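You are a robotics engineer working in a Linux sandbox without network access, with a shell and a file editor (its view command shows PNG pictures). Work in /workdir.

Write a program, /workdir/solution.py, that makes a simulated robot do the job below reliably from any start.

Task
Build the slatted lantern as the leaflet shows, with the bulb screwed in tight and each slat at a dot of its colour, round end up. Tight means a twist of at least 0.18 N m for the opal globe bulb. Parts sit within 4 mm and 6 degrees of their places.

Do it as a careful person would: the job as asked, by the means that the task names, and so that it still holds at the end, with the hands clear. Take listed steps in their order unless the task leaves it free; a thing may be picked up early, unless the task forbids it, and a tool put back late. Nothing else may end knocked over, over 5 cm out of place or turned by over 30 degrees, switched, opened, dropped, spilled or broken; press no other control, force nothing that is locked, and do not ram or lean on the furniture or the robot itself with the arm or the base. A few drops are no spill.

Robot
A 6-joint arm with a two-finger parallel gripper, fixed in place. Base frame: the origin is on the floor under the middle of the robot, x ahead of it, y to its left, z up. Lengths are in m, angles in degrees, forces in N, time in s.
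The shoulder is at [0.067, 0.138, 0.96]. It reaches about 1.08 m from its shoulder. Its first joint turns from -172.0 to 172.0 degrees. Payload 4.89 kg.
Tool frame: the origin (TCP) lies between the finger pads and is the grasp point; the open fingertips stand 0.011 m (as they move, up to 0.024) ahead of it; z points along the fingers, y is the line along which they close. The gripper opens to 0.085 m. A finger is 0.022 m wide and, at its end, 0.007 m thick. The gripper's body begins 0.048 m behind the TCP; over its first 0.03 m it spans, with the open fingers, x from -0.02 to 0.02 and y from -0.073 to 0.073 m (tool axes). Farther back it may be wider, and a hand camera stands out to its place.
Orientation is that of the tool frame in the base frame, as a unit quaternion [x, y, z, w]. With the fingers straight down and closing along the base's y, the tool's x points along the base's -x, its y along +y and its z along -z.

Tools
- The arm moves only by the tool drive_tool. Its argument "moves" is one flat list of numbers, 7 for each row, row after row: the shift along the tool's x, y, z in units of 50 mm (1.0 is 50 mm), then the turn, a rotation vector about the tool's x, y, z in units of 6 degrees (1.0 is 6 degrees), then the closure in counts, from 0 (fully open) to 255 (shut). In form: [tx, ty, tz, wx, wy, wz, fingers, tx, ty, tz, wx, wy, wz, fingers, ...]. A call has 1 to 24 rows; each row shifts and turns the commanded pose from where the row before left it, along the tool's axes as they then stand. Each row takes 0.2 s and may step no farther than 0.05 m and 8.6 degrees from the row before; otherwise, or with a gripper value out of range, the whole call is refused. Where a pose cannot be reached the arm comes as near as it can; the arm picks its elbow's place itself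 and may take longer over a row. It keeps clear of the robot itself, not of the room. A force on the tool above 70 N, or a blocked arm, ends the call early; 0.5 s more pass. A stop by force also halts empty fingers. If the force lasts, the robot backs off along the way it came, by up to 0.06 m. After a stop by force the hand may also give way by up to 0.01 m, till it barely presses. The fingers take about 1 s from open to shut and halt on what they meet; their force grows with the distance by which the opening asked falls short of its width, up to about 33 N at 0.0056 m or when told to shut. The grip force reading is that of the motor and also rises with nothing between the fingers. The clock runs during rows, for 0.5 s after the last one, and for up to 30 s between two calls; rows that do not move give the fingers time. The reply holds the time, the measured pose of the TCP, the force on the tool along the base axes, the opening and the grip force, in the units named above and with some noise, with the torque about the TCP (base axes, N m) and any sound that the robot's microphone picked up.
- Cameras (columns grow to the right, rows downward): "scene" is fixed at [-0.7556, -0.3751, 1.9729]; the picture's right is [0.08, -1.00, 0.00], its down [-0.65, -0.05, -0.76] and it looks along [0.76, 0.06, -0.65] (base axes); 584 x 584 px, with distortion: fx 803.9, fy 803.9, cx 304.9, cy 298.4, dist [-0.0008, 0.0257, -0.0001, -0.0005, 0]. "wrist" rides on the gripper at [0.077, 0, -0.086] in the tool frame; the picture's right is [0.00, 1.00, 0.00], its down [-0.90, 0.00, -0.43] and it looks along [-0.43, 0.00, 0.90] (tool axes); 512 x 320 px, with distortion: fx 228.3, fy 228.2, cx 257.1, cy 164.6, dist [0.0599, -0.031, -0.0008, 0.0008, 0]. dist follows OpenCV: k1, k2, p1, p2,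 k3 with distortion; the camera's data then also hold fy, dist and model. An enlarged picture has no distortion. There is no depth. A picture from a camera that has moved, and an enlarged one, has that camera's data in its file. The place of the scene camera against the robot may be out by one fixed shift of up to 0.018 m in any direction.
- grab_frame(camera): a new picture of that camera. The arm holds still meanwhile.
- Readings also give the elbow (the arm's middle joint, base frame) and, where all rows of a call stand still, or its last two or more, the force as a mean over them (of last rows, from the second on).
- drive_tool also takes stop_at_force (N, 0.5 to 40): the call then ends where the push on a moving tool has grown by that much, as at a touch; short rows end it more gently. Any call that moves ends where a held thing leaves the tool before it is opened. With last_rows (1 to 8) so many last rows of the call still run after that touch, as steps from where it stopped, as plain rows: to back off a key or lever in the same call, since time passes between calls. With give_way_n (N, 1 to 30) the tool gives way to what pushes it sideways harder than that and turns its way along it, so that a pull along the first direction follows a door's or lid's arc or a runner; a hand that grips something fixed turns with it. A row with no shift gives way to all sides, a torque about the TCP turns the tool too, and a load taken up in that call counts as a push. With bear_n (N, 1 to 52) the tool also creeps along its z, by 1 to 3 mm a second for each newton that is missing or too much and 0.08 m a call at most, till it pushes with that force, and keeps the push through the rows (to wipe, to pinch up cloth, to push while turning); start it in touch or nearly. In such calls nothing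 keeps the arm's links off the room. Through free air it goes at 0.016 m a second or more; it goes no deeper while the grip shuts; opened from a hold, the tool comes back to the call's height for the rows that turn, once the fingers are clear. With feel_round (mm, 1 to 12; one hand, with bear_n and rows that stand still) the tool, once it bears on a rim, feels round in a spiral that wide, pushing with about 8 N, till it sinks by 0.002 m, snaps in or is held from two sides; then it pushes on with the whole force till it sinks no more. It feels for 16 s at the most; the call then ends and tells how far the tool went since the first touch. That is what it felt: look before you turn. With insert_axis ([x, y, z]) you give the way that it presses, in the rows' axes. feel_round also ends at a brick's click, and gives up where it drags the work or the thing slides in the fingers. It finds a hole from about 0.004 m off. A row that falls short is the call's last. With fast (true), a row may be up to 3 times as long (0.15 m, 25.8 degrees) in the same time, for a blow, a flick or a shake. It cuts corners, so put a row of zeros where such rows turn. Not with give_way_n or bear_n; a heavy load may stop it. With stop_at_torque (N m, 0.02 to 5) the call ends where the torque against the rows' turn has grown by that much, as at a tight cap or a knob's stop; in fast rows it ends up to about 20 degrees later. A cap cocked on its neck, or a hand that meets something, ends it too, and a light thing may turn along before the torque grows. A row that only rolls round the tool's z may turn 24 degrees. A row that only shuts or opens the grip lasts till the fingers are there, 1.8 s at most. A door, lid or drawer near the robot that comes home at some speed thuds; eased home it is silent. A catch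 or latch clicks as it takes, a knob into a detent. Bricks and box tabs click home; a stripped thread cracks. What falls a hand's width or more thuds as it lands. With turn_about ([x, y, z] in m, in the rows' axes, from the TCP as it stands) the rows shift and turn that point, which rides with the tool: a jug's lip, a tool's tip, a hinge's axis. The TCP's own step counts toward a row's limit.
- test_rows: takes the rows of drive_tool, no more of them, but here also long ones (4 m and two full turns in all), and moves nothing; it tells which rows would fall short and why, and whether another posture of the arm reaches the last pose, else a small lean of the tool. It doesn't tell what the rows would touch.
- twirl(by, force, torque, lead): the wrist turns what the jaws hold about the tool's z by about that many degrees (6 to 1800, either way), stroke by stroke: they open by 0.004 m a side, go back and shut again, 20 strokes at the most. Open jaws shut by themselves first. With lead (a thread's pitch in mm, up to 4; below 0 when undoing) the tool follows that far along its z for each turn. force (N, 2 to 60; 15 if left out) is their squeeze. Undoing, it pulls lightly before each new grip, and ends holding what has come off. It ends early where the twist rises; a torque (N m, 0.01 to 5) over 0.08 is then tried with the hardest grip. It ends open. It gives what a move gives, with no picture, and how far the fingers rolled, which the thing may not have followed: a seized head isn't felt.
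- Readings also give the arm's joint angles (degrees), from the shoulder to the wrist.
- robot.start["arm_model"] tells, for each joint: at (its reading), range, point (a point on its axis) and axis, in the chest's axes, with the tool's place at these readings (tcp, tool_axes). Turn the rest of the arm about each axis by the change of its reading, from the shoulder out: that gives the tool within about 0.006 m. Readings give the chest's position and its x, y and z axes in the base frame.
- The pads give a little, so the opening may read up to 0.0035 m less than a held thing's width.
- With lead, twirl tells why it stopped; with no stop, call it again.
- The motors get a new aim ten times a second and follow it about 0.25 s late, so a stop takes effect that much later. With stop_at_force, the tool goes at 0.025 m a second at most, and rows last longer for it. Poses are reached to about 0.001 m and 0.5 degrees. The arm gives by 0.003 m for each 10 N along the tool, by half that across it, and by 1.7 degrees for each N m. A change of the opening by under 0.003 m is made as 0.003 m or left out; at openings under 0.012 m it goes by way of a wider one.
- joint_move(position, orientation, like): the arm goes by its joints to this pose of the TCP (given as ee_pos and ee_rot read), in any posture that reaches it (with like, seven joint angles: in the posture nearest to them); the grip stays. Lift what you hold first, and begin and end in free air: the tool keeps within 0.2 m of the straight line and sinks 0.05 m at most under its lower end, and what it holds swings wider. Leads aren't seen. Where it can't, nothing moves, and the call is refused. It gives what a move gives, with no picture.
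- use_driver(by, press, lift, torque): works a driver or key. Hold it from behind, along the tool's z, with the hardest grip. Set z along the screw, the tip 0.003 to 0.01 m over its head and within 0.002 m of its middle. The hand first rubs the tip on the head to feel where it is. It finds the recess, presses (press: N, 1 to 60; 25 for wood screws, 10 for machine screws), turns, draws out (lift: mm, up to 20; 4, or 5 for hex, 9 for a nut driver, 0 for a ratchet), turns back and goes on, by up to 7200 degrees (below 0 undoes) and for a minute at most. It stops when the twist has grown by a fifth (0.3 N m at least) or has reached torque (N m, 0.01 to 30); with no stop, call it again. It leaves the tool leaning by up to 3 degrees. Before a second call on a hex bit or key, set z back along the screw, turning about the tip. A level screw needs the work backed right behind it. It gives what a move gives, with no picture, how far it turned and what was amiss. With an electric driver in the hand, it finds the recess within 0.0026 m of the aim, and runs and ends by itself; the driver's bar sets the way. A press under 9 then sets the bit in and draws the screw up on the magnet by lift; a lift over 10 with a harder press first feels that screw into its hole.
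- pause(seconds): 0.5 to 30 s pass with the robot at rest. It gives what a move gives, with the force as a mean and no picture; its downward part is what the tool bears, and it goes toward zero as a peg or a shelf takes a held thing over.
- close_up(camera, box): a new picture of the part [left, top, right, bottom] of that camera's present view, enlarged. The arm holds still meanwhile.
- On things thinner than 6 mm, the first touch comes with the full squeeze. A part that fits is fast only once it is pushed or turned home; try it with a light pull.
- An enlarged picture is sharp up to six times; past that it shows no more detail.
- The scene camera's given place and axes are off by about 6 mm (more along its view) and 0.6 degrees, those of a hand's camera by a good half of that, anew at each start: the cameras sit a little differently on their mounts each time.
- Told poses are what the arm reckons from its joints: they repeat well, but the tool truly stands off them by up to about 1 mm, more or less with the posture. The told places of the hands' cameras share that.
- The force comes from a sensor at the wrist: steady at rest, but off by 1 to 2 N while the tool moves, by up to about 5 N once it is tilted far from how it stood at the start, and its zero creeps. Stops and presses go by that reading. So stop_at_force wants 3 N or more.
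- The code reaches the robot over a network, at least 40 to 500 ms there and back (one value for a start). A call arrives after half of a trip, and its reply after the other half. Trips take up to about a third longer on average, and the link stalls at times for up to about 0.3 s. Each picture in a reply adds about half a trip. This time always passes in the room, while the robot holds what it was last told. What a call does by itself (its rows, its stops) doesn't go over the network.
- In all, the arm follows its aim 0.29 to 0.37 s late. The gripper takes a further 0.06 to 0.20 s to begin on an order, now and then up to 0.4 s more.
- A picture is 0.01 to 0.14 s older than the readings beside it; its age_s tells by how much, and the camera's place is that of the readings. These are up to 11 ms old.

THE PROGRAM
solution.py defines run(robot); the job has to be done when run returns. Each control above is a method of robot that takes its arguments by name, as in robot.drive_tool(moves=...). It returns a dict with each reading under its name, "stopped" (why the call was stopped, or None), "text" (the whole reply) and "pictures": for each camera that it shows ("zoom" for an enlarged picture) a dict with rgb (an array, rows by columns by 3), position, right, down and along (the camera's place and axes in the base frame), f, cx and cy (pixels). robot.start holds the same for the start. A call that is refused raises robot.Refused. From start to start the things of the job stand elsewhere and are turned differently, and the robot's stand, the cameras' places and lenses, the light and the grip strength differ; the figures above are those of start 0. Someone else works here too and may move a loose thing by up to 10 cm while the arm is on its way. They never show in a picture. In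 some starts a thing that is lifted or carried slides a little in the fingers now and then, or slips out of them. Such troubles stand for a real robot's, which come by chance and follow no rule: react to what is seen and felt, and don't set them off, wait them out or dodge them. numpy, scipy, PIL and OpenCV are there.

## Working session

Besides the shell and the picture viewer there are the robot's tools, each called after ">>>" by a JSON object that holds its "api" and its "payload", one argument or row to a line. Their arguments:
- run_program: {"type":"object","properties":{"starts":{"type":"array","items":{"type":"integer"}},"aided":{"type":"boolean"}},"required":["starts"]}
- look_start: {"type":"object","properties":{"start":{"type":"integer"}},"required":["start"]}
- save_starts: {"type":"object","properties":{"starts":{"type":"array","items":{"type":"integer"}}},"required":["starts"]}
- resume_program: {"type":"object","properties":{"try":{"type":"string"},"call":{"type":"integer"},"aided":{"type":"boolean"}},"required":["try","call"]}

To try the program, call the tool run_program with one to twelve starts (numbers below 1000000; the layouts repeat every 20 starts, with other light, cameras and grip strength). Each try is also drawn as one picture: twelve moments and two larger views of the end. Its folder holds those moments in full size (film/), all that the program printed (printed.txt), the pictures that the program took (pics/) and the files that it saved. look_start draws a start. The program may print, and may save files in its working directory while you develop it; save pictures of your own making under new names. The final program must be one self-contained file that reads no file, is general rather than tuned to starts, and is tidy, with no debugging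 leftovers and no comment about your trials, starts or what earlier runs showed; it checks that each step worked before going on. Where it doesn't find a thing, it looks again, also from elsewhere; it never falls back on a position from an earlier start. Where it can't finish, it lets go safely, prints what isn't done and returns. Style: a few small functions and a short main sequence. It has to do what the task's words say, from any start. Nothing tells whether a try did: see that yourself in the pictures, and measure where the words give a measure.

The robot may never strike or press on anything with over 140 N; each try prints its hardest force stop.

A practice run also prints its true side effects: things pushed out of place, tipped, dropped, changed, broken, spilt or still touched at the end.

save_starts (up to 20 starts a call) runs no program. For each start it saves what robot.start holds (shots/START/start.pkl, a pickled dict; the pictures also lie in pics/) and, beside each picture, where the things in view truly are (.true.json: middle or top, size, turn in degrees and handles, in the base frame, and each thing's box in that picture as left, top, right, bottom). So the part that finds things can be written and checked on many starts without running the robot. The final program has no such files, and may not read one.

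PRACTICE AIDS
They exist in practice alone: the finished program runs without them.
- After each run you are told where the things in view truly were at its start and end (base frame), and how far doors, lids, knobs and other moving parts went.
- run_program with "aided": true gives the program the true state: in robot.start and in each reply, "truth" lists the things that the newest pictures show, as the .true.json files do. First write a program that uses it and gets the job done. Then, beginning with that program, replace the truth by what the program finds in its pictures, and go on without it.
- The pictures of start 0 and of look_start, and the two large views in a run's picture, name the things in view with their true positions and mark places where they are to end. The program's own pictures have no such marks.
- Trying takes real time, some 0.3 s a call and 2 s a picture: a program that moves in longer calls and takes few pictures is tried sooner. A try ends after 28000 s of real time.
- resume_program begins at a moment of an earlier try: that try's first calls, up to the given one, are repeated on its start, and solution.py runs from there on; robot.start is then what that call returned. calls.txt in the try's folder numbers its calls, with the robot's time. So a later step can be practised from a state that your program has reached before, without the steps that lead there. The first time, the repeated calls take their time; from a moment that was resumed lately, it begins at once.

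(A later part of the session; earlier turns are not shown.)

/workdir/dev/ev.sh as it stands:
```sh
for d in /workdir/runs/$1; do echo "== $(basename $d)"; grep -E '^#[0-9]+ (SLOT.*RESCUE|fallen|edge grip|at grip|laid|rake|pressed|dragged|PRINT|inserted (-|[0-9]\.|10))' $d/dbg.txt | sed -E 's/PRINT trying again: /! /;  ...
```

>>> {"api": "run_program", "payload": {
  "starts": [38,49,50,51,52,53,54,55,56,57,58,59]
}}

```text
start 38: the program ran to its end; ended at 1073 s after 661 calls; force stops 0; side effects: none; picture: runs/041_start38/film.png
truly, at the start (base frame, m): diffuser tube middle [0.378, -0.42, 0.809], turned -135.0 degrees; red slat middle [0.793, -0.153, 0.834], turned -45.0 degrees; plain slat middle [0.493, -0.34, 0.834], turned -45.0 degrees; blue slat middle [0.763, -0.183, 0.834], turned -45.0 degrees; red slat middle [0.523, -0.31, 0.834], turned -45.0 degrees; plain slat middle [0.463, -0.37, 0.834], turned -45.0 degrees; blue slat middle [0.823, -0.123, 0.834], turned -45.0 degrees; red slat middle [0.707, -0.126, 0.834], turned -45.0 degrees; plain slat middle [0.52, -0.426, 0.834], turned -45.0 degrees; blue slat middle [0.579, -0.367, 0.834], turned -45.0 degrees; red slat middle [0.55, -0.396, 0.834], turned -45.0 degrees; plain slat middle [0.736, -0.097, 0.834], turned -45.0 degrees; blue slat middle [0.766, -0.067, 0.834], turned -45.0 degrees; lantern lid middle [0.485, -0.518, 0.782], turned -135.0 degrees; opal globe bulb middle [0.855, -0.028, 0.791], turned -135.0 degrees
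truly, at the end (base frame, m): diffuser tube middle [0.66, -0.264, 0.835], turned -135.0 degrees; plain slat middle [0.62, -0.255, 0.84], turned -104.0 degrees; blue slat middle [0.701, -0.253, 0.84], turned -75.0 degrees; red slat middle [0.63, -0.235, 0.84], turned -133.0 degrees; plain slat middle [0.701, -0.274, 0.84], turned -103.0 degrees; blue slat middle [0.62, -0.277, 0.84], turned -74.0 degrees; red slat middle [0.69, -0.233, 0.84], turned 136.0 degrees; plain slat middle [0.651, -0.305, 0.84], turned -14.0 degrees; blue slat middle [0.648, -0.224, 0.84], turned 17.0 degrees; red slat middle [0.631, -0.295, 0.84], turned -44.0 degrees; plain slat middle [0.67, -0.224, 0.84], turned -12.0 degrees; blue slat middle [0.672, -0.305, 0.84], turned 17.0 degrees; lantern lid middle [0.66, -0.264, 0.924], turned -135.0 degrees; lantern foot middle [0.66, -0.264, 0.791], turned -134.0 degrees; grey craft board middle [0.653, -0.257, 0.76], turned -135.0 degrees

start 49: the program ran to its end; ended at 816 s after 461 calls; force stops 0; side effects: none; picture: runs/041_start49/film.png
truly, at the start (base frame, m): diffuser tube middle [0.378, -0.42, 0.809], turned -135.0 degrees; red slat middle [0.793, -0.153, 0.834], turned -45.0 degrees; plain slat middle [0.493, -0.34, 0.834], turned -45.0 degrees; blue slat middle [0.763, -0.183, 0.834], turned -45.0 degrees; red slat middle [0.523, -0.31, 0.834], turned -45.0 degrees; plain slat middle [0.463, -0.37, 0.834], turned -45.0 degrees; blue slat middle [0.823, -0.124, 0.834], turned -45.0 degrees; red slat middle [0.707, -0.126, 0.834], turned -45.0 degrees; plain slat middle [0.52, -0.426, 0.834], turned -45.0 degrees; blue slat middle [0.579, -0.367, 0.834], turned -45.0 degrees; red slat middle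 [0.55, -0.397, 0.834], turned -45.0 degrees; plain slat middle [0.736, -0.097, 0.834], turned -45.0 degrees; blue slat middle [0.766, -0.067, 0.834], turned -45.0 degrees; lantern lid middle [0.485, -0.518, 0.782], turned -135.0 degrees; opal globe bulb middle [0.855, -0.028, 0.791], turned -135.0 degrees; lantern foot middle [0.66, -0.265, 0.791], turned -135.0 degrees
truly, at the end (base frame, m): diffuser tube middle [0.66, -0.264, 0.835], turned -135.0 degrees; plain slat middle [0.62, -0.255, 0.84], turned -103.0 degrees; blue slat middle [0.701, -0.252, 0.84], turned -74.0 degrees; red slat middle [0.63, -0.236, 0.84], turned -134.0 degrees; blue slat middle [0.62, -0.276, 0.84], turned -73.0 degrees; red slat middle [0.689, -0.234, 0.84], turned -44.0 degrees; plain slat middle [0.65, -0.305, 0.84], turned -14.0 degrees; blue slat middle [0.648, -0.224, 0.84], turned 16.0 degrees; red slat middle [0.631, -0.296, 0.84], turned -44.0 degrees; plain slat middle [0.67, -0.224, 0.84], turned -13.0 degrees; lantern lid middle [0.659, -0.266, 0.924], turned -138.0 degrees; lantern foot middle [0.66, -0.265, 0.791], turned -134.0 degrees; grey craft board middle [0.653, -0.258, 0.76], turned -135.0 degrees

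start 50: the program ran to its end; ended at 1025 s after 634 calls; force stops 0; side effects: none; picture: runs/041_start50/film.png
truly, at the start (base frame, m): diffuser tube middle [0.272, -0.526, 0.809], turned -135.0 degrees; red slat middle [0.687, -0.259, 0.834], turned -45.0 degrees; plain slat middle [0.387, -0.446, 0.834], turned -45.0 degrees; blue slat middle [0.657, -0.289, 0.834], turned -45.0 degrees; red slat middle [0.417, -0.416, 0.834], turned -45.0 degrees; plain slat middle [0.357, -0.476, 0.834], turned -45.0 degrees; blue slat middle [0.717, -0.23, 0.834], turned -45.0 degrees; red slat middle [0.601, -0.232, 0.834], turned -45.0 degrees; plain slat middle [0.414, -0.532, 0.834], turned -45.0 degrees; blue slat middle [0.473, -0.473, 0.834], turned -45.0 degrees; red slat middle [0.444, -0.502, 0.834], turned -45.0 degrees; plain slat middle [0.63, -0.203, 0.834], turned -45.0 degrees; blue slat middle [0.66, -0.173, 0.834], turned -45.0 degrees; lantern lid middle [0.379, -0.624, 0.782], turned -135.0 degrees; opal globe bulb middle [0.748, -0.134, 0.791], turned -135.0 degrees; lantern foot middle [0.554, -0.371, 0.791], turned -135.0 degrees
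truly, at the end (base frame, m): diffuser tube middle [0.554, -0.37, 0.835], turned -135.0 degrees; red slat middle [0.584, -0.399, 0.84], turned -134.0 degrees; plain slat middle [0.513, -0.36, 0.84], turned -104.0 degrees; blue slat middle [0.595, -0.359, 0.84], turned -73.0 degrees; red slat middle [0.523, -0.34, 0.84], turned -134.0 degrees; plain slat middle [0.595, -0.381, 0.84], turned -104.0 degrees; blue slat middle [0.419, -0.387, 0.763], turned -75.0 degrees; red slat middle [0.583, -0.341, 0.84], turned -44.0 degrees; plain slat middle [0.544, -0.411, 0.84], turned -13.0 degrees; blue slat middle [0.542, -0.33, 0.84], turned 16.0 degrees; red slat middle [0.518, -0.408, 0.829], turned -45.0 degrees; plain slat middle [0.564, -0.33, 0.84], turned -15.0 degrees; lantern lid middle [0.379, -0.624, 0.782], turned -135.0 degrees; opal globe bulb middle [0.555, -0.37, 0.835], turned 49.0 degrees; lantern foot middle [0.554, -0.371, 0.791], turned -134.0 degrees; grey craft board middle [0.547, -0.363, 0.76], turned -135.0 degrees
not done: slats, lid (2 of the slats are not in their slots)

start 51: the program ran to its end; ended at 885 s after 441 calls; force stops 0; side effects: none; picture: runs/041_start51/film.png
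truly, at the start (base frame, m): diffuser tube middle [0.307, -0.491, 0.809], turned -135.0 degrees; red slat middle [0.722, -0.224, 0.834], turned -45.0 degrees; plain slat middle [0.422, -0.411, 0.834], turned -45.0 degrees; blue slat middle [0.693, -0.254, 0.834], turned -45.0 degrees; red slat middle [0.452, -0.381, 0.834], turned -45.0 degrees; plain slat middle [0.393, -0.44, 0.834], turned -45.0 degrees; blue slat middle [0.752, -0.194, 0.834], turned -45.0 degrees; red slat middle [0.636, -0.197, 0.834], turned -45.0 degrees; plain slat middle [0.449, -0.497, 0.834], turned -45.0 degrees; blue slat middle [0.509, -0.438, 0.834], turned -45.0 degrees; red slat middle [0.479, -0.467, 0.834], turned -45.0 degrees; plain slat middle [0.666, -0.167, 0.834], turned -45.0 degrees; blue slat middle [0.695, -0.138, 0.834], turned -45.0 degrees; lantern lid middle [0.414, -0.588, 0.782], turned -135.0 degrees; opal globe bulb middle [0.784, -0.099, 0.791], turned -135.0 degrees
truly, at the end (base frame, m): diffuser tube middle [0.589, -0.335, 0.835], turned -135.0 degrees; plain slat middle [0.549, -0.325, 0.84], turned -104.0 degrees; red slat middle [0.559, -0.306, 0.84], turned -134.0 degrees; blue slat middle [0.549, -0.347, 0.84], turned -74.0 degrees; plain slat middle [0.579, -0.376, 0.84], turned -14.0 degrees; blue slat middle [0.578, -0.295, 0.84], turned 16.0 degrees; red slat middle [0.56, -0.365, 0.84], turned -44.0 degrees; plain slat middle [0.6, -0.295, 0.84], turned -14.0 degrees; blue slat middle [0.601, -0.376, 0.84], turned 16.0 degrees; lantern lid middle [0.589, -0.335, 0.924], turned -140.0 degrees; lantern foot middle [0.589, -0.335, 0.791], turned -134.0 degrees; grey craft board middle [0.583, -0.328, 0.76], turned -135.0 degrees

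start 52: the program ran to its end; ended at 798 s after 430 calls; force stops 0; side effects: none; picture: runs/041_start52/film.png
truly, at the start (base frame, m): diffuser tube middle [0.201, -0.455, 0.809], turned -135.0 degrees; red slat middle [0.616, -0.188, 0.834], turned -45.0 degrees; plain slat middle [0.316, -0.375, 0.834], turned -45.0 degrees; blue slat middle [0.586, -0.218, 0.834], turned -45.0 degrees; red slat middle [0.346, -0.345, 0.834], turned -45.0 degrees; plain slat middle [0.287, -0.405, 0.834], turned -45.0 degrees; blue slat middle [0.646, -0.159, 0.834], turned -45.0 degrees; red slat middle [0.53, -0.162, 0.834], turned -45.0 degrees; plain slat middle [0.343, -0.461, 0.834], turned -45.0 degrees; blue slat middle [0.403, -0.402, 0.834], turned -45.0 degrees; red slat middle [0.373, -0.432, 0.834], turned -45.0 degrees; plain slat middle [0.56, -0.132, 0.834], turned -45.0 degrees; blue slat middle [0.589, -0.102, 0.834], turned -45.0 degrees; lantern lid middle [0.308, -0.553, 0.782], turned -135.0 degrees; opal globe bulb middle [0.678, -0.063, 0.791], turned -135.0 degrees; lantern foot middle [0.484, -0.3, 0.791], turned -135.0 degrees
truly, at the end (base frame, m): diffuser tube middle [0.484, -0.299, 0.835], turned -135.0 degrees; red slat middle [0.514, -0.329, 0.84], turned -133.0 degrees; plain slat middle [0.443, -0.29, 0.84], turned -103.0 degrees; red slat middle [0.452, -0.27, 0.84], turned -134.0 degrees; blue slat middle [0.443, -0.312, 0.84], turned -74.0 degrees; red slat middle [0.513, -0.269, 0.84], turned -44.0 degrees; plain slat middle [0.474, -0.341, 0.84], turned -14.0 degrees; blue slat middle [0.472, -0.259, 0.84], turned 16.0 degrees; red slat middle [0.455, -0.33, 0.84], turned -44.0 degrees; plain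 slat middle [0.493, -0.259, 0.84], turned -13.0 degrees; blue slat middle [0.495, -0.34, 0.84], turned 17.0 degrees; lantern lid middle [0.484, -0.3, 0.924], turned -135.0 degrees; lantern foot middle [0.484, -0.3, 0.791], turned -134.0 degrees; grey craft board middle [0.477, -0.293, 0.76], turned -135.0 degrees

start 53: the program ran to its end; ended at 857 s after 429 calls; force stops 0; side effects: none; picture: runs/041_start53/film.png
truly, at the start (base frame, m): diffuser tube middle [0.378, -0.42, 0.809], turned -135.0 degrees; red slat middle [0.793, -0.153, 0.834], turned -45.0 degrees; plain slat middle [0.493, -0.34, 0.834], turned -45.0 degrees; blue slat middle [0.763, -0.183, 0.834], turned -45.0 degrees; red slat middle [0.523, -0.31, 0.834], turned -45.0 degrees; plain slat middle [0.463, -0.37, 0.834], turned -45.0 degrees; blue slat middle [0.823, -0.124, 0.834], turned -45.0 degrees; red slat middle [0.707, -0.126, 0.834], turned -45.0 degrees; plain slat middle [0.52, -0.426, 0.834], turned -45.0 degrees; blue slat middle [0.579, -0.367, 0.834], turned -45.0 degrees; red slat middle [0.55, -0.397, 0.834], turned -45.0 degrees; plain slat middle [0.736, -0.097, 0.834], turned -45.0 degrees; blue slat middle [0.766, -0.067, 0.834], turned -45.0 degrees; lantern lid middle [0.485, -0.518, 0.782], turned -135.0 degrees; opal globe bulb middle [0.855, -0.028, 0.791], turned -135.0 degrees; lantern foot middle [0.66, -0.265, 0.791], turned -135.0 degrees
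truly, at the end (base frame, m): diffuser tube middle [0.66, -0.264, 0.835], turned -135.0 degrees; plain slat middle [0.62, -0.255, 0.84], turned -104.0 degrees; blue slat middle [0.701, -0.253, 0.84], turned -74.0 degrees; red slat middle [0.63, -0.236, 0.84], turned -134.0 degrees; plain slat middle [0.701, -0.274, 0.84], turned -102.0 degrees; blue slat middle [0.62, -0.276, 0.84], turned -74.0 degrees; red slat middle [0.69, -0.233, 0.84], turned -44.0 degrees; plain slat middle [0.651, -0.306, 0.84], turned -13.0 degrees; blue slat middle [0.649, -0.224, 0.84], turned 15.0 degrees; red slat middle [0.631, -0.295, 0.84], turned -43.0 degrees; plain slat middle [0.67, -0.224, 0.84], turned -15.0 degrees; blue slat middle [0.672, -0.305, 0.84], turned 16.0 degrees; lantern lid middle [0.66, -0.264, 0.924], turned -135.0 degrees; lantern foot middle [0.66, -0.265, 0.791], turned -134.0 degrees; grey craft board middle [0.653, -0.258, 0.76], turned -135.0 degrees

start 54: the program ran to its end; ended at 1931 s after 1114 calls; force stops 0; side effects: none; picture: runs/041_start54/film.png
truly, at the start (base frame, m): diffuser tube middle [0.271, -0.597, 0.809], turned -135.0 degrees; red slat middle [0.687, -0.33, 0.834], turned -45.0 degrees; plain slat middle [0.387, -0.517, 0.834], turned -45.0 degrees; blue slat middle [0.657, -0.36, 0.834], turned -45.0 degrees; red slat middle [0.417, -0.487, 0.834], turned -45.0 degrees; plain slat middle [0.357, -0.546, 0.834], turned -45.0 degrees; blue slat middle [0.717, -0.3, 0.834], turned -45.0 degrees; red slat middle [0.601, -0.303, 0.834], turned -45.0 degrees; plain slat middle [0.414, -0.603, 0.834], turned -45.0 degrees; blue slat middle [0.473, -0.544, 0.834], turned -45.0 degrees; red slat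 middle [0.444, -0.573, 0.834], turned -45.0 degrees; plain slat middle [0.63, -0.273, 0.834], turned -45.0 degrees; blue slat middle [0.66, -0.244, 0.834], turned -45.0 degrees; lantern lid middle [0.379, -0.694, 0.782], turned -135.0 degrees; opal globe bulb middle [0.748, -0.205, 0.791], turned -135.0 degrees; lantern foot middle [0.554, -0.441, 0.791], turned -135.0 degrees
truly, at the end (base frame, m): diffuser tube middle [0.553, -0.441, 0.835], turned -135.0 degrees; red slat middle [0.584, -0.47, 0.84], turned -134.0 degrees; plain slat middle [0.513, -0.431, 0.84], turned -104.0 degrees; blue slat middle [0.595, -0.43, 0.84], turned -74.0 degrees; red slat middle [0.524, -0.412, 0.84], turned -134.0 degrees; plain slat middle [0.544, -0.482, 0.84], turned -14.0 degrees; blue slat middle [0.566, -0.482, 0.84], turned 16.0 degrees; red slat middle [0.583, -0.411, 0.84], turned -44.0 degrees; plain slat middle [0.537, -0.535, 0.784], turned -96.0 degrees; blue slat middle [0.543, -0.401, 0.84], turned 16.0 degrees; red slat middle [0.524, -0.473, 0.84], turned -44.0 degrees; plain slat middle [0.564, -0.401, 0.84], turned -13.0 degrees; blue slat middle [0.514, -0.453, 0.84], turned -74.0 degrees; lantern lid middle [0.379, -0.694, 0.782], turned -135.0 degrees; opal globe bulb middle [0.554, -0.441, 0.835], turned 46.0 degrees; lantern foot middle [0.554, -0.441, 0.791], turned -134.0 degrees
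not done: slats, lid (1 of the slats are not in their slots)

start 55: the program ran to its end; ended at 925 s after 434 calls; force stops 0; side effects: none; picture: runs/041_start55/film.png
truly, at the start (base frame, m): diffuser tube middle [0.413, -0.455, 0.809], turned -135.0 degrees; red slat middle [0.828, -0.188, 0.834], turned -45.0 degrees; plain slat middle [0.529, -0.375, 0.834], turned -45.0 degrees; blue slat middle [0.799, -0.218, 0.834], turned -45.0 degrees; red slat middle [0.558, -0.345, 0.834], turned -45.0 degrees; plain slat middle [0.499, -0.405, 0.834], turned -45.0 degrees; blue slat middle [0.858, -0.159, 0.834], turned -45.0 degrees; red slat middle [0.742, -0.162, 0.834], turned -45.0 degrees; plain slat middle [0.555, -0.461, 0.834], turned -45.0 degrees; blue slat middle [0.615, -0.402, 0.834], turned -45.0 degrees; red slat middle [0.585, -0.432, 0.834], turned -45.0 degrees; plain slat middle [0.772, -0.132, 0.834], turned -45.0 degrees; blue slat middle [0.801, -0.102, 0.834], turned -45.0 degrees; lantern lid middle [0.52, -0.553, 0.782], turned -135.0 degrees; opal globe bulb middle [0.89, -0.063, 0.791], turned -135.0 degrees
truly, at the end (base frame, m): diffuser tube middle [0.695, -0.3, 0.835], turned -135.0 degrees; plain slat middle [0.653, -0.29, 0.84], turned -104.0 degrees; blue slat middle [0.736, -0.288, 0.84], turned -73.0 degrees; red slat middle [0.665, -0.271, 0.84], turned -134.0 degrees; blue slat middle [0.656, -0.312, 0.84], turned -75.0 degrees; red slat middle [0.725, -0.27, 0.84], turned -44.0 degrees; plain slat middle [0.686, -0.341, 0.84], turned -14.0 degrees; blue slat middle [0.684, -0.259, 0.84], turned 17.0 degrees; red slat middle [0.667, -0.33, 0.84], turned -45.0 degrees; plain slat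 middle [0.705, -0.259, 0.84], turned -13.0 degrees; lantern lid middle [0.695, -0.3, 0.924], turned -135.0 degrees; lantern foot middle [0.696, -0.3, 0.791], turned -134.0 degrees; grey craft board middle [0.689, -0.293, 0.76], turned -135.0 degrees

start 56: the program ran to its end; ended at 876 s after 439 calls; force stops 0; side effects: none; picture: runs/041_start56/film.png
truly, at the start (base frame, m): diffuser tube middle [0.236, -0.491, 0.809], turned -135.0 degrees; red slat middle [0.652, -0.224, 0.834], turned -45.0 degrees; plain slat middle [0.352, -0.411, 0.834], turned -45.0 degrees; blue slat middle [0.622, -0.254, 0.834], turned -45.0 degrees; red slat middle [0.381, -0.381, 0.834], turned -45.0 degrees; plain slat middle [0.322, -0.44, 0.834], turned -45.0 degrees; blue slat middle [0.681, -0.194, 0.834], turned -45.0 degrees; red slat middle [0.565, -0.197, 0.834], turned -45.0 degrees; plain slat middle [0.379, -0.497, 0.834], turned -45.0 degrees; blue slat middle [0.438, -0.437, 0.834], turned -45.0 degrees; red slat middle [0.408, -0.467, 0.834], turned -45.0 degrees; plain slat middle [0.595, -0.167, 0.834], turned -45.0 degrees; blue slat middle [0.625, -0.138, 0.834], turned -45.0 degrees; lantern lid middle [0.344, -0.588, 0.782], turned -135.0 degrees; opal globe bulb middle [0.713, -0.099, 0.791], turned -135.0 degrees; lantern foot middle [0.519, -0.335, 0.791], turned -135.0 degrees
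truly, at the end (base frame, m): diffuser tube middle [0.519, -0.334, 0.835], turned -135.0 degrees; red slat middle [0.549, -0.364, 0.84], turned -134.0 degrees; plain slat middle [0.476, -0.325, 0.84], turned -104.0 degrees; red slat middle [0.489, -0.306, 0.84], turned -133.0 degrees; blue slat middle [0.479, -0.347, 0.84], turned -74.0 degrees; red slat middle [0.548, -0.304, 0.84], turned -44.0 degrees; plain slat middle [0.509, -0.376, 0.84], turned -14.0 degrees; blue slat middle [0.507, -0.295, 0.84], turned 16.0 degrees; red slat middle [0.49, -0.366, 0.84], turned -44.0 degrees; plain slat middle [0.529, -0.294, 0.84], turned -14.0 degrees; blue slat middle [0.531, -0.376, 0.84], turned 16.0 degrees; lantern lid middle [0.519, -0.334, 0.924], turned -135.0 degrees; lantern foot middle [0.519, -0.335, 0.791], turned -134.0 degrees; grey craft board middle [0.512, -0.328, 0.76], turned -135.0 degrees

start 57: the program ran to its end; ended at 930 s after 423 calls; force stops 0; side effects: none; picture: runs/041_start57/film.png
truly, at the start (base frame, m): diffuser tube middle [0.272, -0.385, 0.809], turned -135.0 degrees; red slat middle [0.687, -0.118, 0.834], turned -45.0 degrees; plain slat middle [0.387, -0.304, 0.834], turned -45.0 degrees; blue slat middle [0.657, -0.147, 0.834], turned -45.0 degrees; red slat middle [0.417, -0.275, 0.834], turned -45.0 degrees; plain slat middle [0.357, -0.334, 0.834], turned -45.0 degrees; blue slat middle [0.717, -0.088, 0.834], turned -45.0 degrees; red slat middle [0.601, -0.091, 0.834], turned -45.0 degrees; plain slat middle [0.414, -0.391, 0.834], turned -45.0 degrees; blue slat middle [0.473, -0.331, 0.834], turned -45.0 degrees; red slat middle [0.444, -0.361, 0.834], turned -45.0 degrees; plain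 slat middle [0.63, -0.061, 0.834], turned -45.0 degrees; blue slat middle [0.66, -0.032, 0.834], turned -45.0 degrees; lantern lid middle [0.379, -0.482, 0.782], turned -135.0 degrees; opal globe bulb middle [0.748, 0.007, 0.791], turned -135.0 degrees; lantern foot middle [0.554, -0.229, 0.791], turned -135.0 degrees
truly, at the end (base frame, m): diffuser tube middle [0.554, -0.228, 0.835], turned -135.0 degrees; plain slat middle [0.514, -0.219, 0.84], turned -103.0 degrees; blue slat middle [0.595, -0.217, 0.84], turned -73.0 degrees; red slat middle [0.523, -0.199, 0.84], turned -134.0 degrees; blue slat middle [0.514, -0.241, 0.84], turned -73.0 degrees; red slat middle [0.583, -0.199, 0.84], turned -44.0 degrees; plain slat middle [0.545, -0.27, 0.84], turned -13.0 degrees; blue slat middle [0.542, -0.189, 0.84], turned 16.0 degrees; red slat middle [0.526, -0.26, 0.84], turned -43.0 degrees; plain slat middle [0.564, -0.188, 0.84], turned -13.0 degrees; blue slat middle [0.566, -0.27, 0.84], turned 17.0 degrees; lantern lid middle [0.555, -0.23, 0.924], turned -135.0 degrees; lantern foot middle [0.554, -0.229, 0.791], turned -134.0 degrees; grey craft board middle [0.547, -0.222, 0.76], turned -135.0 degrees

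start 58: the program ran to its end; ended at 803 s after 426 calls; force stops 0; side effects: none; picture: runs/041_start58/film.png
truly, at the start (base frame, m): diffuser tube middle [0.378, -0.42, 0.809], turned -135.0 degrees; red slat middle [0.793, -0.153, 0.834], turned -45.0 degrees; plain slat middle [0.493, -0.34, 0.834], turned -45.0 degrees; blue slat middle [0.763, -0.183, 0.834], turned -45.0 degrees; red slat middle [0.523, -0.31, 0.834], turned -45.0 degrees; plain slat middle [0.463, -0.37, 0.834], turned -45.0 degrees; blue slat middle [0.823, -0.123, 0.834], turned -45.0 degrees; red slat middle [0.707, -0.126, 0.834], turned -45.0 degrees; plain slat middle [0.52, -0.426, 0.834], turned -45.0 degrees; blue slat middle [0.579, -0.367, 0.834], turned -45.0 degrees; red slat middle [0.55, -0.396, 0.834], turned -45.0 degrees; plain slat middle [0.736, -0.097, 0.834], turned -45.0 degrees; blue slat middle [0.766, -0.067, 0.834], turned -45.0 degrees; lantern lid middle [0.485, -0.518, 0.782], turned -135.0 degrees; opal globe bulb middle [0.855, -0.028, 0.791], turned -135.0 degrees; lantern foot middle [0.66, -0.264, 0.791], turned -135.0 degrees
truly, at the end (base frame, m): diffuser tube middle [0.66, -0.264, 0.835], turned -135.0 degrees; plain slat middle [0.619, -0.254, 0.84], turned -104.0 degrees; blue slat middle [0.701, -0.253, 0.84], turned -74.0 degrees; red slat middle [0.629, -0.235, 0.84], turned -134.0 degrees; plain slat middle [0.701, -0.274, 0.84], turned -104.0 degrees; blue slat middle [0.62, -0.276, 0.84], turned -72.0 degrees; red slat middle [0.689, -0.234, 0.84], turned -43.0 degrees; plain slat middle [0.65, -0.305, 0.84], turned -13.0 degrees; blue slat middle [0.649, -0.224, 0.84], turned 16.0 degrees; red slat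 middle [0.631, -0.295, 0.84], turned -44.0 degrees; plain slat middle [0.67, -0.224, 0.84], turned -14.0 degrees; blue slat middle [0.672, -0.306, 0.84], turned 16.0 degrees; lantern lid middle [0.66, -0.264, 0.924], turned -135.0 degrees; lantern foot middle [0.66, -0.264, 0.791], turned -134.0 degrees; grey craft board middle [0.653, -0.257, 0.76], turned -135.0 degrees

start 59: the program ran to its end; ended at 2202 s after 1241 calls; force stops 0; side effects: none; picture: runs/041_start59/film.png
truly, at the start (base frame, m): diffuser tube middle [0.236, -0.491, 0.809], turned -135.0 degrees; red slat middle [0.652, -0.224, 0.834], turned -45.0 degrees; plain slat middle [0.352, -0.411, 0.834], turned -45.0 degrees; blue slat middle [0.622, -0.254, 0.834], turned -45.0 degrees; red slat middle [0.381, -0.381, 0.834], turned -45.0 degrees; plain slat middle [0.322, -0.44, 0.834], turned -45.0 degrees; blue slat middle [0.681, -0.194, 0.834], turned -45.0 degrees; red slat middle [0.565, -0.197, 0.834], turned -45.0 degrees; plain slat middle [0.379, -0.497, 0.834], turned -45.0 degrees; blue slat middle [0.438, -0.437, 0.834], turned -45.0 degrees; red slat middle [0.408, -0.467, 0.834], turned -45.0 degrees; plain slat middle [0.595, -0.167, 0.834], turned -45.0 degrees; blue slat middle [0.625, -0.138, 0.834], turned -45.0 degrees; lantern lid middle [0.344, -0.588, 0.782], turned -135.0 degrees; opal globe bulb middle [0.713, -0.099, 0.791], turned -135.0 degrees; lantern foot middle [0.519, -0.335, 0.791], turned -135.0 degrees
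truly, at the end (base frame, m): diffuser tube middle [0.516, -0.332, 0.835], turned -137.0 degrees; red slat middle [0.545, -0.362, 0.84], turned -135.0 degrees; plain slat middle [0.475, -0.321, 0.84], turned -105.0 degrees; blue slat middle [0.555, -0.322, 0.84], turned -75.0 degrees; red slat middle [0.486, -0.303, 0.84], turned -135.0 degrees; plain slat middle [0.42, -0.381, 0.775], turned -53.0 degrees; blue slat middle [0.652, -0.309, 0.766], turned -74.0 degrees; red slat middle [0.547, -0.302, 0.84], turned -45.0 degrees; plain slat middle [0.505, -0.373, 0.84], turned -15.0 degrees; blue slat middle [0.644, -0.319, 0.764], turned -98.0 degrees; red slat middle [0.487, -0.361, 0.84], turned -45.0 degrees; plain slat middle [0.527, -0.291, 0.84], turned -15.0 degrees; blue slat middle [0.64, -0.293, 0.766], turned -75.0 degrees; lantern lid middle [0.34, -0.585, 0.782], turned -135.0 degrees; opal globe bulb middle [0.516, -0.332, 0.835], turned 52.0 degrees; lantern foot middle [0.516, -0.332, 0.791], turned -135.0 degrees
not done: slats, lid (5 of the slats are not in their slots)
```

```bash
cd /workdir; sh dev/ev.sh '041*' 150 30; cat runs/041*/printed.txt | sort | uniq -c
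```

```text
== 041_start38
#114 ! (stopped in row 7; the commanded pose is now the measured one)
#141 ! (stopped in row 5; the commanded pose is now the measured one)
#158 SLOT 1 red RESCUE
#178 fallen red 0.2 [644.0 -171.2 762.2] tilt 89.7 way 169.0 true []
#186 fallen red 0.2 [643.7 -171.3 762.2] tilt 89.5 way 169.1 true []
#195 edge grip [-0.0 20.8 42.2] tilt 29.7 way -120.0
#201 at grip [-1.2 -1.0 -1.6] [-0.5 0.0 2.5]
#203 ! (stopped in row 4; the commanded pose is now the measured one)
#220 SLOT 1 red RESCUE
#240 fallen red 0.2 [643.0 -169.0 760.2] tilt 90.7 way 168.7 true []
#248 fallen red 0.2 [643.0 -169.2 760.5] tilt 90.4 way 168.8 true []
#259 edge grip [0.0 20.8 42.2] tilt 30.4 way -105.0
#265 at grip [0.3 -0.6 -5.1] [-0.8 0.2 2.4]
#267 ! (stopped in row 4; the commanded pose is now the measured one)
#284 SLOT 1 red RESCUE
#304 fallen red 0.1 [642.5 -169.3 760.5] tilt 90.4 way 169.0 true []
#312 fallen red 0.2 [642.7 -169.3 760.6] tilt 90.3 way 169.0 true []
#324 edge grip [0.0 20.8 42.2] tilt 30.3 way -120.0
#330 at grip [-0.7 -1.3 -4.2] [-0.7 -0.5 2.5]
#338 laid [0.2 0.1 -0.5] [-0.2 0.3 0.0]
#349 fallen red 0.4 [516.0 -506.3 794.6] tilt 62.8 way -164.8 true []
#355 at grip [-0.0 0.8 -0.5] [-1.5 -1.1 -1.0]
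== 041_start49
#294 ! (stopped in row 7; the commanded pose is now the measured one)
#417 ! the lid is not to be seen
== 041_start50
#164 ! (stopped in row 6; the commanded pose is now the measured one)
#347 inserted -6.3 [0.4 0.3 1.3]
#353 inserted 0.0 [0.2 -0.1 1.8]
#361 inserted 9.2 [0.5 -0.1 1.0]
#365 inserted -9.2 [0.5 -0.2 1.6]
#365 ! the slat does not go into its slot
#383 SLOT 6 blue RESCUE
#403 fallen blue 0.9 [418.4 -386.9 764.6] tilt 92.3 way -161.6 true []
#419 edge grip [-0.0 19.4 68.8] tilt 47.3 way -120.0
#425 at grip [-0.4 0.0 -3.2] [1.8 1.3 0.9]
#433 laid [0.8 -0.3 -1.7] [0.2 0.0 0.3]
#444 fallen blue 0.9 [407.5 -614.3 795.1] tilt 62.5 way -164.4 true []
#450 at grip [-0.9 -0.0 -0.9] [2.1 0.7 -3.3]
#463 ! the slot's dot is not to be seen
#481 SLOT 6 blue RESCUE
#493 ! a blue slat is nowhere to be seen
#510 SLOT 6 blue RESCUE
#522 ! a blue slat is nowhere to be seen
#539 SLOT 6 blue RESCUE
#551 ! a blue slat is nowhere to be seen
#588 inserted -6.0 [0.0 -0.3 1.2]
#596 inserted -0.3 [-0.2 -0.1 0.9]
#604 inserted -0.2 [0.5 -0.2 1.7]
#612 inserted 0.0 [-0.8 -0.5 1.6]
#612 ! the slat does not go into its slot
#630 PRINT not done: slats, lid (2 of the slats are not in their slots)
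== 041_start51
#338 ! (stopped in row 7; the commanded pose is now the measured one)
== 041_start52
== 041_start53
== 041_start54
#252 ! (stopped in row 8; the commanded pose is now the measured one)
#269 SLOT 8 plain RESCUE
#289 fallen plain 0.4 [548.5 -505.9 822.1] tilt 35.6 way 45.6 true []
#303 rake [15.0 0.0 -54.4] [35.7 -34.9 0.0] [-0.3 0.3 -0.8]
#309 pressed [0.0 0.1 4.7] [-0.8 -1.4 -0.9]
#311 rake [15.0 0.0 -68.0] [35.7 -34.9 0.0] [-0.3 0.3 -0.8]
#317 pressed [-0.3 -0.3 2.4] [-0.8 -1.6 -0.3]
#325 rake [15.0 0.0 -40.8] [35.7 -34.9 0.0] [-0.3 0.3 -0.8]
#331 pressed [0.2 0.2 -4.4] [-0.3 -0.7 -0.7]
#332 dragged [35.8 -33.8 -5.0] [-0.5 -0.3 -1.4]
#366 fallen plain 0.4 [597.2 -527.7 760.9] tilt 90.2 way 40.6 true []
#377 edge grip [-0.0 19.4 68.8] tilt 45.2 way -105.0
#383 at grip [-0.7 -0.1 -4.1] [1.3 0.6 3.4]
#385 ! (stopped in row 4; the commanded pose is now the measured one)
#402 SLOT 8 plain RESCUE
#422 fallen plain 0.5 [597.2 -527.5 760.9] tilt 90.0 way 40.8 true []
#431 edge grip [-0.0 19.4 68.8] tilt 45.0 way -120.0
#437 at grip [-0.5 -0.1 -3.6] [1.6 0.2 2.3]
#439 ! (stopped in row 5; the commanded pose is now the measured one)
#456 SLOT 8 plain RESCUE
#476 fallen plain 0.4 [597.6 -527.9 760.6] tilt 90.1 way 40.8 true []
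#485 edge grip [0.0 19.4 68.8] tilt 45.1 way 224.9
#491 at grip [0.6 0.8 -4.0] [1.0 1.3 3.0]
#493 ! (stopped in row 4; the commanded pose is now the measured one)
#510 SLOT 8 plain RESCUE
#530 fallen plain 0.4 [597.5 -527.8 760.8] tilt 90.2 way 40.9 true []
#539 edge grip [-0.0 19.4 68.8] tilt 45.2 way -105.0
#545 at grip [0.3 -0.1 -4.4] [0.8 -1.0 3.1]
#547 ! (stopped in row 4; the commanded pose is now the measured one)
#593 SLOT 11 plain RESCUE
== 041_start55
== 041_start56
== 041_start57
== 041_start58
== 041_start59
#278 ! (stopped in row 9; the commanded pose is now the measured one)
#295 SLOT 11 plain RESCUE
#315 fallen plain 0.6 [434.9 -388.1 776.6] tilt 78.0 way 43.8 true []
#328 rake [-15.0 0.0 -0.0] [-34.6 36.0 0.0] [0.7 -0.1 -0.6]
#334 pressed [0.2 0.0 -4.6] [0.6 0.8 2.4]
#335 dragged [-8.2 7.2 -4.9] [0.0 0.1 1.7]
#369 fallen plain 0.6 [425.9 -379.2 776.5] tilt 78.5 way 37.9 true []
#382 rake [-15.0 -0.0 -0.0] [-30.7 39.4 0.0] [0.6 -0.1 -0.7]
#388 pressed [0.7 0.7 -4.5] [0.5 1.5 0.3]
#389 dragged [-1.1 2.6 -4.8] [0.0 1.9 0.8]
#423 fallen plain 0.5 [424.5 -378.0 776.3] tilt 78.5 way 37.7 true []
#436 rake [-15.0 -0.0 -13.6] [-30.6 39.5 0.0] [0.3 -0.4 -0.8]
#442 pressed [0.1 -0.5 -5.5] [0.3 0.9 0.0]
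#443 dragged [-0.9 1.4 -4.2] [0.4 -0.2 0.7]
#477 fallen plain 0.5 [424.3 -378.1 776.3] tilt 78.3 way 37.5 true []
#490 rake [-15.0 -0.0 13.6] [-30.5 39.6 0.0] [0.6 -0.1 -0.7]
#496 pressed [-0.1 0.2 -5.4] [0.6 2.0 -0.6]
#497 dragged [-1.5 1.9 -4.1] [1.0 -0.2 0.3]
#531 fallen plain 0.5 [424.1 -378.2 776.4] tilt 78.5 way 37.6 true []
#544 rake [-15.0 -0.0 -54.4] [-30.5 39.5 0.0] [0.0 -0.7 -0.6]
#550 pressed [-0.2 0.4 -5.6] [0.4 0.3 0.4]
#551 dragged [-1.3 1.9 -4.5] [0.2 -0.3 1.7]
#585 fallen plain 0.5 [424.0 -377.8 776.5] tilt 78.2 way 37.7 true []
#585 ! the fallen plain slat could not be taken up
#602 SLOT 11 plain RESCUE
#622 fallen plain 0.5 [424.1 -377.8 776.2] tilt 78.4 way 37.7 true []
#634 ! there is no room to take up the fallen slat
#651 SLOT 11 plain RESCUE
#671 fallen plain 0.4 [423.4 -377.9 776.5] tilt 77.5 way 37.9 true []
#684 rake [-15.0 -0.0 27.2] [-30.7 39.4 0.0] [0.6 -0.1 -0.7]
      1 not done: slats, lid (1 of the slats are not in their slots)
      1 not done: slats, lid (2 of the slats are not in their slots)
      1 not done: slats, lid (5 of the slats are not in their slots)
```

```bash
cd /workdir; grep -E '^#(1[4-9][0-9]|2[0-2][0-9]|3[2-6][0-9]) ' runs/041_start50/dbg.txt | grep -v -E ' (gripped|carry|held|slat|stock) ' | sed -E 's/ \| w.*//; s/0\.00/0/g; s/1\.00/1/g' | cut -c1-190 | head -70
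```

```text
#141 tip 140 5.60 0.50 1.23
#141 carry
#144 tip 140 4.80 -0.12 1.20
#146 tip 160.83 -0.60 -0.13 1.17
#149 aim [-0.08 0.15] 3.50 0.02 -0.23 0.31
#150 inserted 14.30 [0.30 -0.10 0.20]
#154 standing [0 1 0 0 1 0.01 0 0 0.02 0 0 0] [0 1 0 0 1 0 0 0.01 0.02 0 0 0] [0 0 0 0 0 0 0 0 0 0 0 0]
#154 SLOT 7 red 
#163 tip 140 -0.60 0.31 1.06
#163 carry
#164 LOST
#169 standing [0 1 0 0 1 0.01 0 0.92 0.05 0 0 0] [0 1 0 0 1 0 0 1 0 0 0 0] [0 0 0 0 0 0 0 0 0 0 0 0]
#169 SLOT 10 red 
#178 tip 140 -0.20 0.40 1.04
#178 carry
#181 tip 140 -1.20 -0.31 1.08
#183 tip 140 -1.20 -0.29 1.08
#186 aim [0.17 0.33] 3.50 0.02 0.17 0.53
#187 inserted 14.27 [0.80 0 0.50]
#191 standing [0 1 0 0 1 0 0 0.95 0.01 0 1 0] [0 1 0 0 1 0 0 1 0 0 1 0] [0 0 0 0 0 0 0 0 0 0 0 0]
#191 SLOT 2 plain 
#200 tip 140 -0.40 0.17 0.29
#200 carry
#203 tip 140 -0.80 0.97 0.29
#205 tip 140 -0.80 1.05 0.29
#208 aim [0.06 0.23] 3.52 0.02 1.71 -0.52
#210 aim [0.03 0.25] 3.51 0.02 -0.48 -0.30
#211 inserted 14.27 [0.10 -0.10 0.20]
#215 standing [0 1 1 0 1 0.01 0 0.94 0.03 0 1 0] [0 0.93 1 0 1 0 0 1 0 0 1 0] [0 0 0 0 0 0 0 0 0 0 0 0]
#215 SLOT 5 plain 
#224 tip 140 -1.20 0.41 0.41
#224 carry
#227 tip 140 -1.20 -0.60 0.38
#229 tip 140 -1 -0.58 0.38
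#321 tip 140 -2.00 0.88 0.56
#324 aim [-0.08 0.37] 3.49 0.01 0.55 -1.08
#326 aim [-0.19 0.29] 3.50 0.02 -0.44 0.47
#327 inserted 14.97 [0.50 0.20 0]
#331 standing [1 1 1 0.99 1 1 0 0.94 1 0 1 1] [0.98 0.72 1 0.72 0.99 1 0 1 0.99 0 1 1] [0 0 0 0 1 0 0 0 0 0 0 0]
#331 SLOT 6 blue 
#340 tip 140 -1.60 0.10 0.65
#340 carry
#343 tip 140 -21.80 6.82 0.94
#345 tip 140 -21.80 6.91 0.95
#347 STOP stopped in row 6: the force on the tool changed by
#347 inserted -6.33 [0.40 0.30 1.30]
#349 tip 146.33 -22.40 6.21 0.80
#352 aim [-0.22 0.44] 3.55 0.07 -0.06 -0.19
#353 STOP stopped in row 7: the force on the tool changed by
#353 inserted 0 [0.20 -0.10 1.80]
#355 tip 146.33 -4.00 -0.05 0.67
#358 aim [-0.08 0.42] 3.50 0.02 -0.96 0.89
#360 aim [-0.12 0.28] 3.50 0.02 0.19 0.80
#361 STOP stopped in row 11: the force on the tool changed b
#361 inserted 9.20 [0.50 -0.10 1]
#363 tip 137.13 -21.60 6.43 0.93
#365 STOP stopped in row 5: the force on the tool changed by
#365 inserted -9.20 [0.50 -0.20 1.60]
#365 LOST
#366 STOP stopped in row 2: the force on the tool changed by
```

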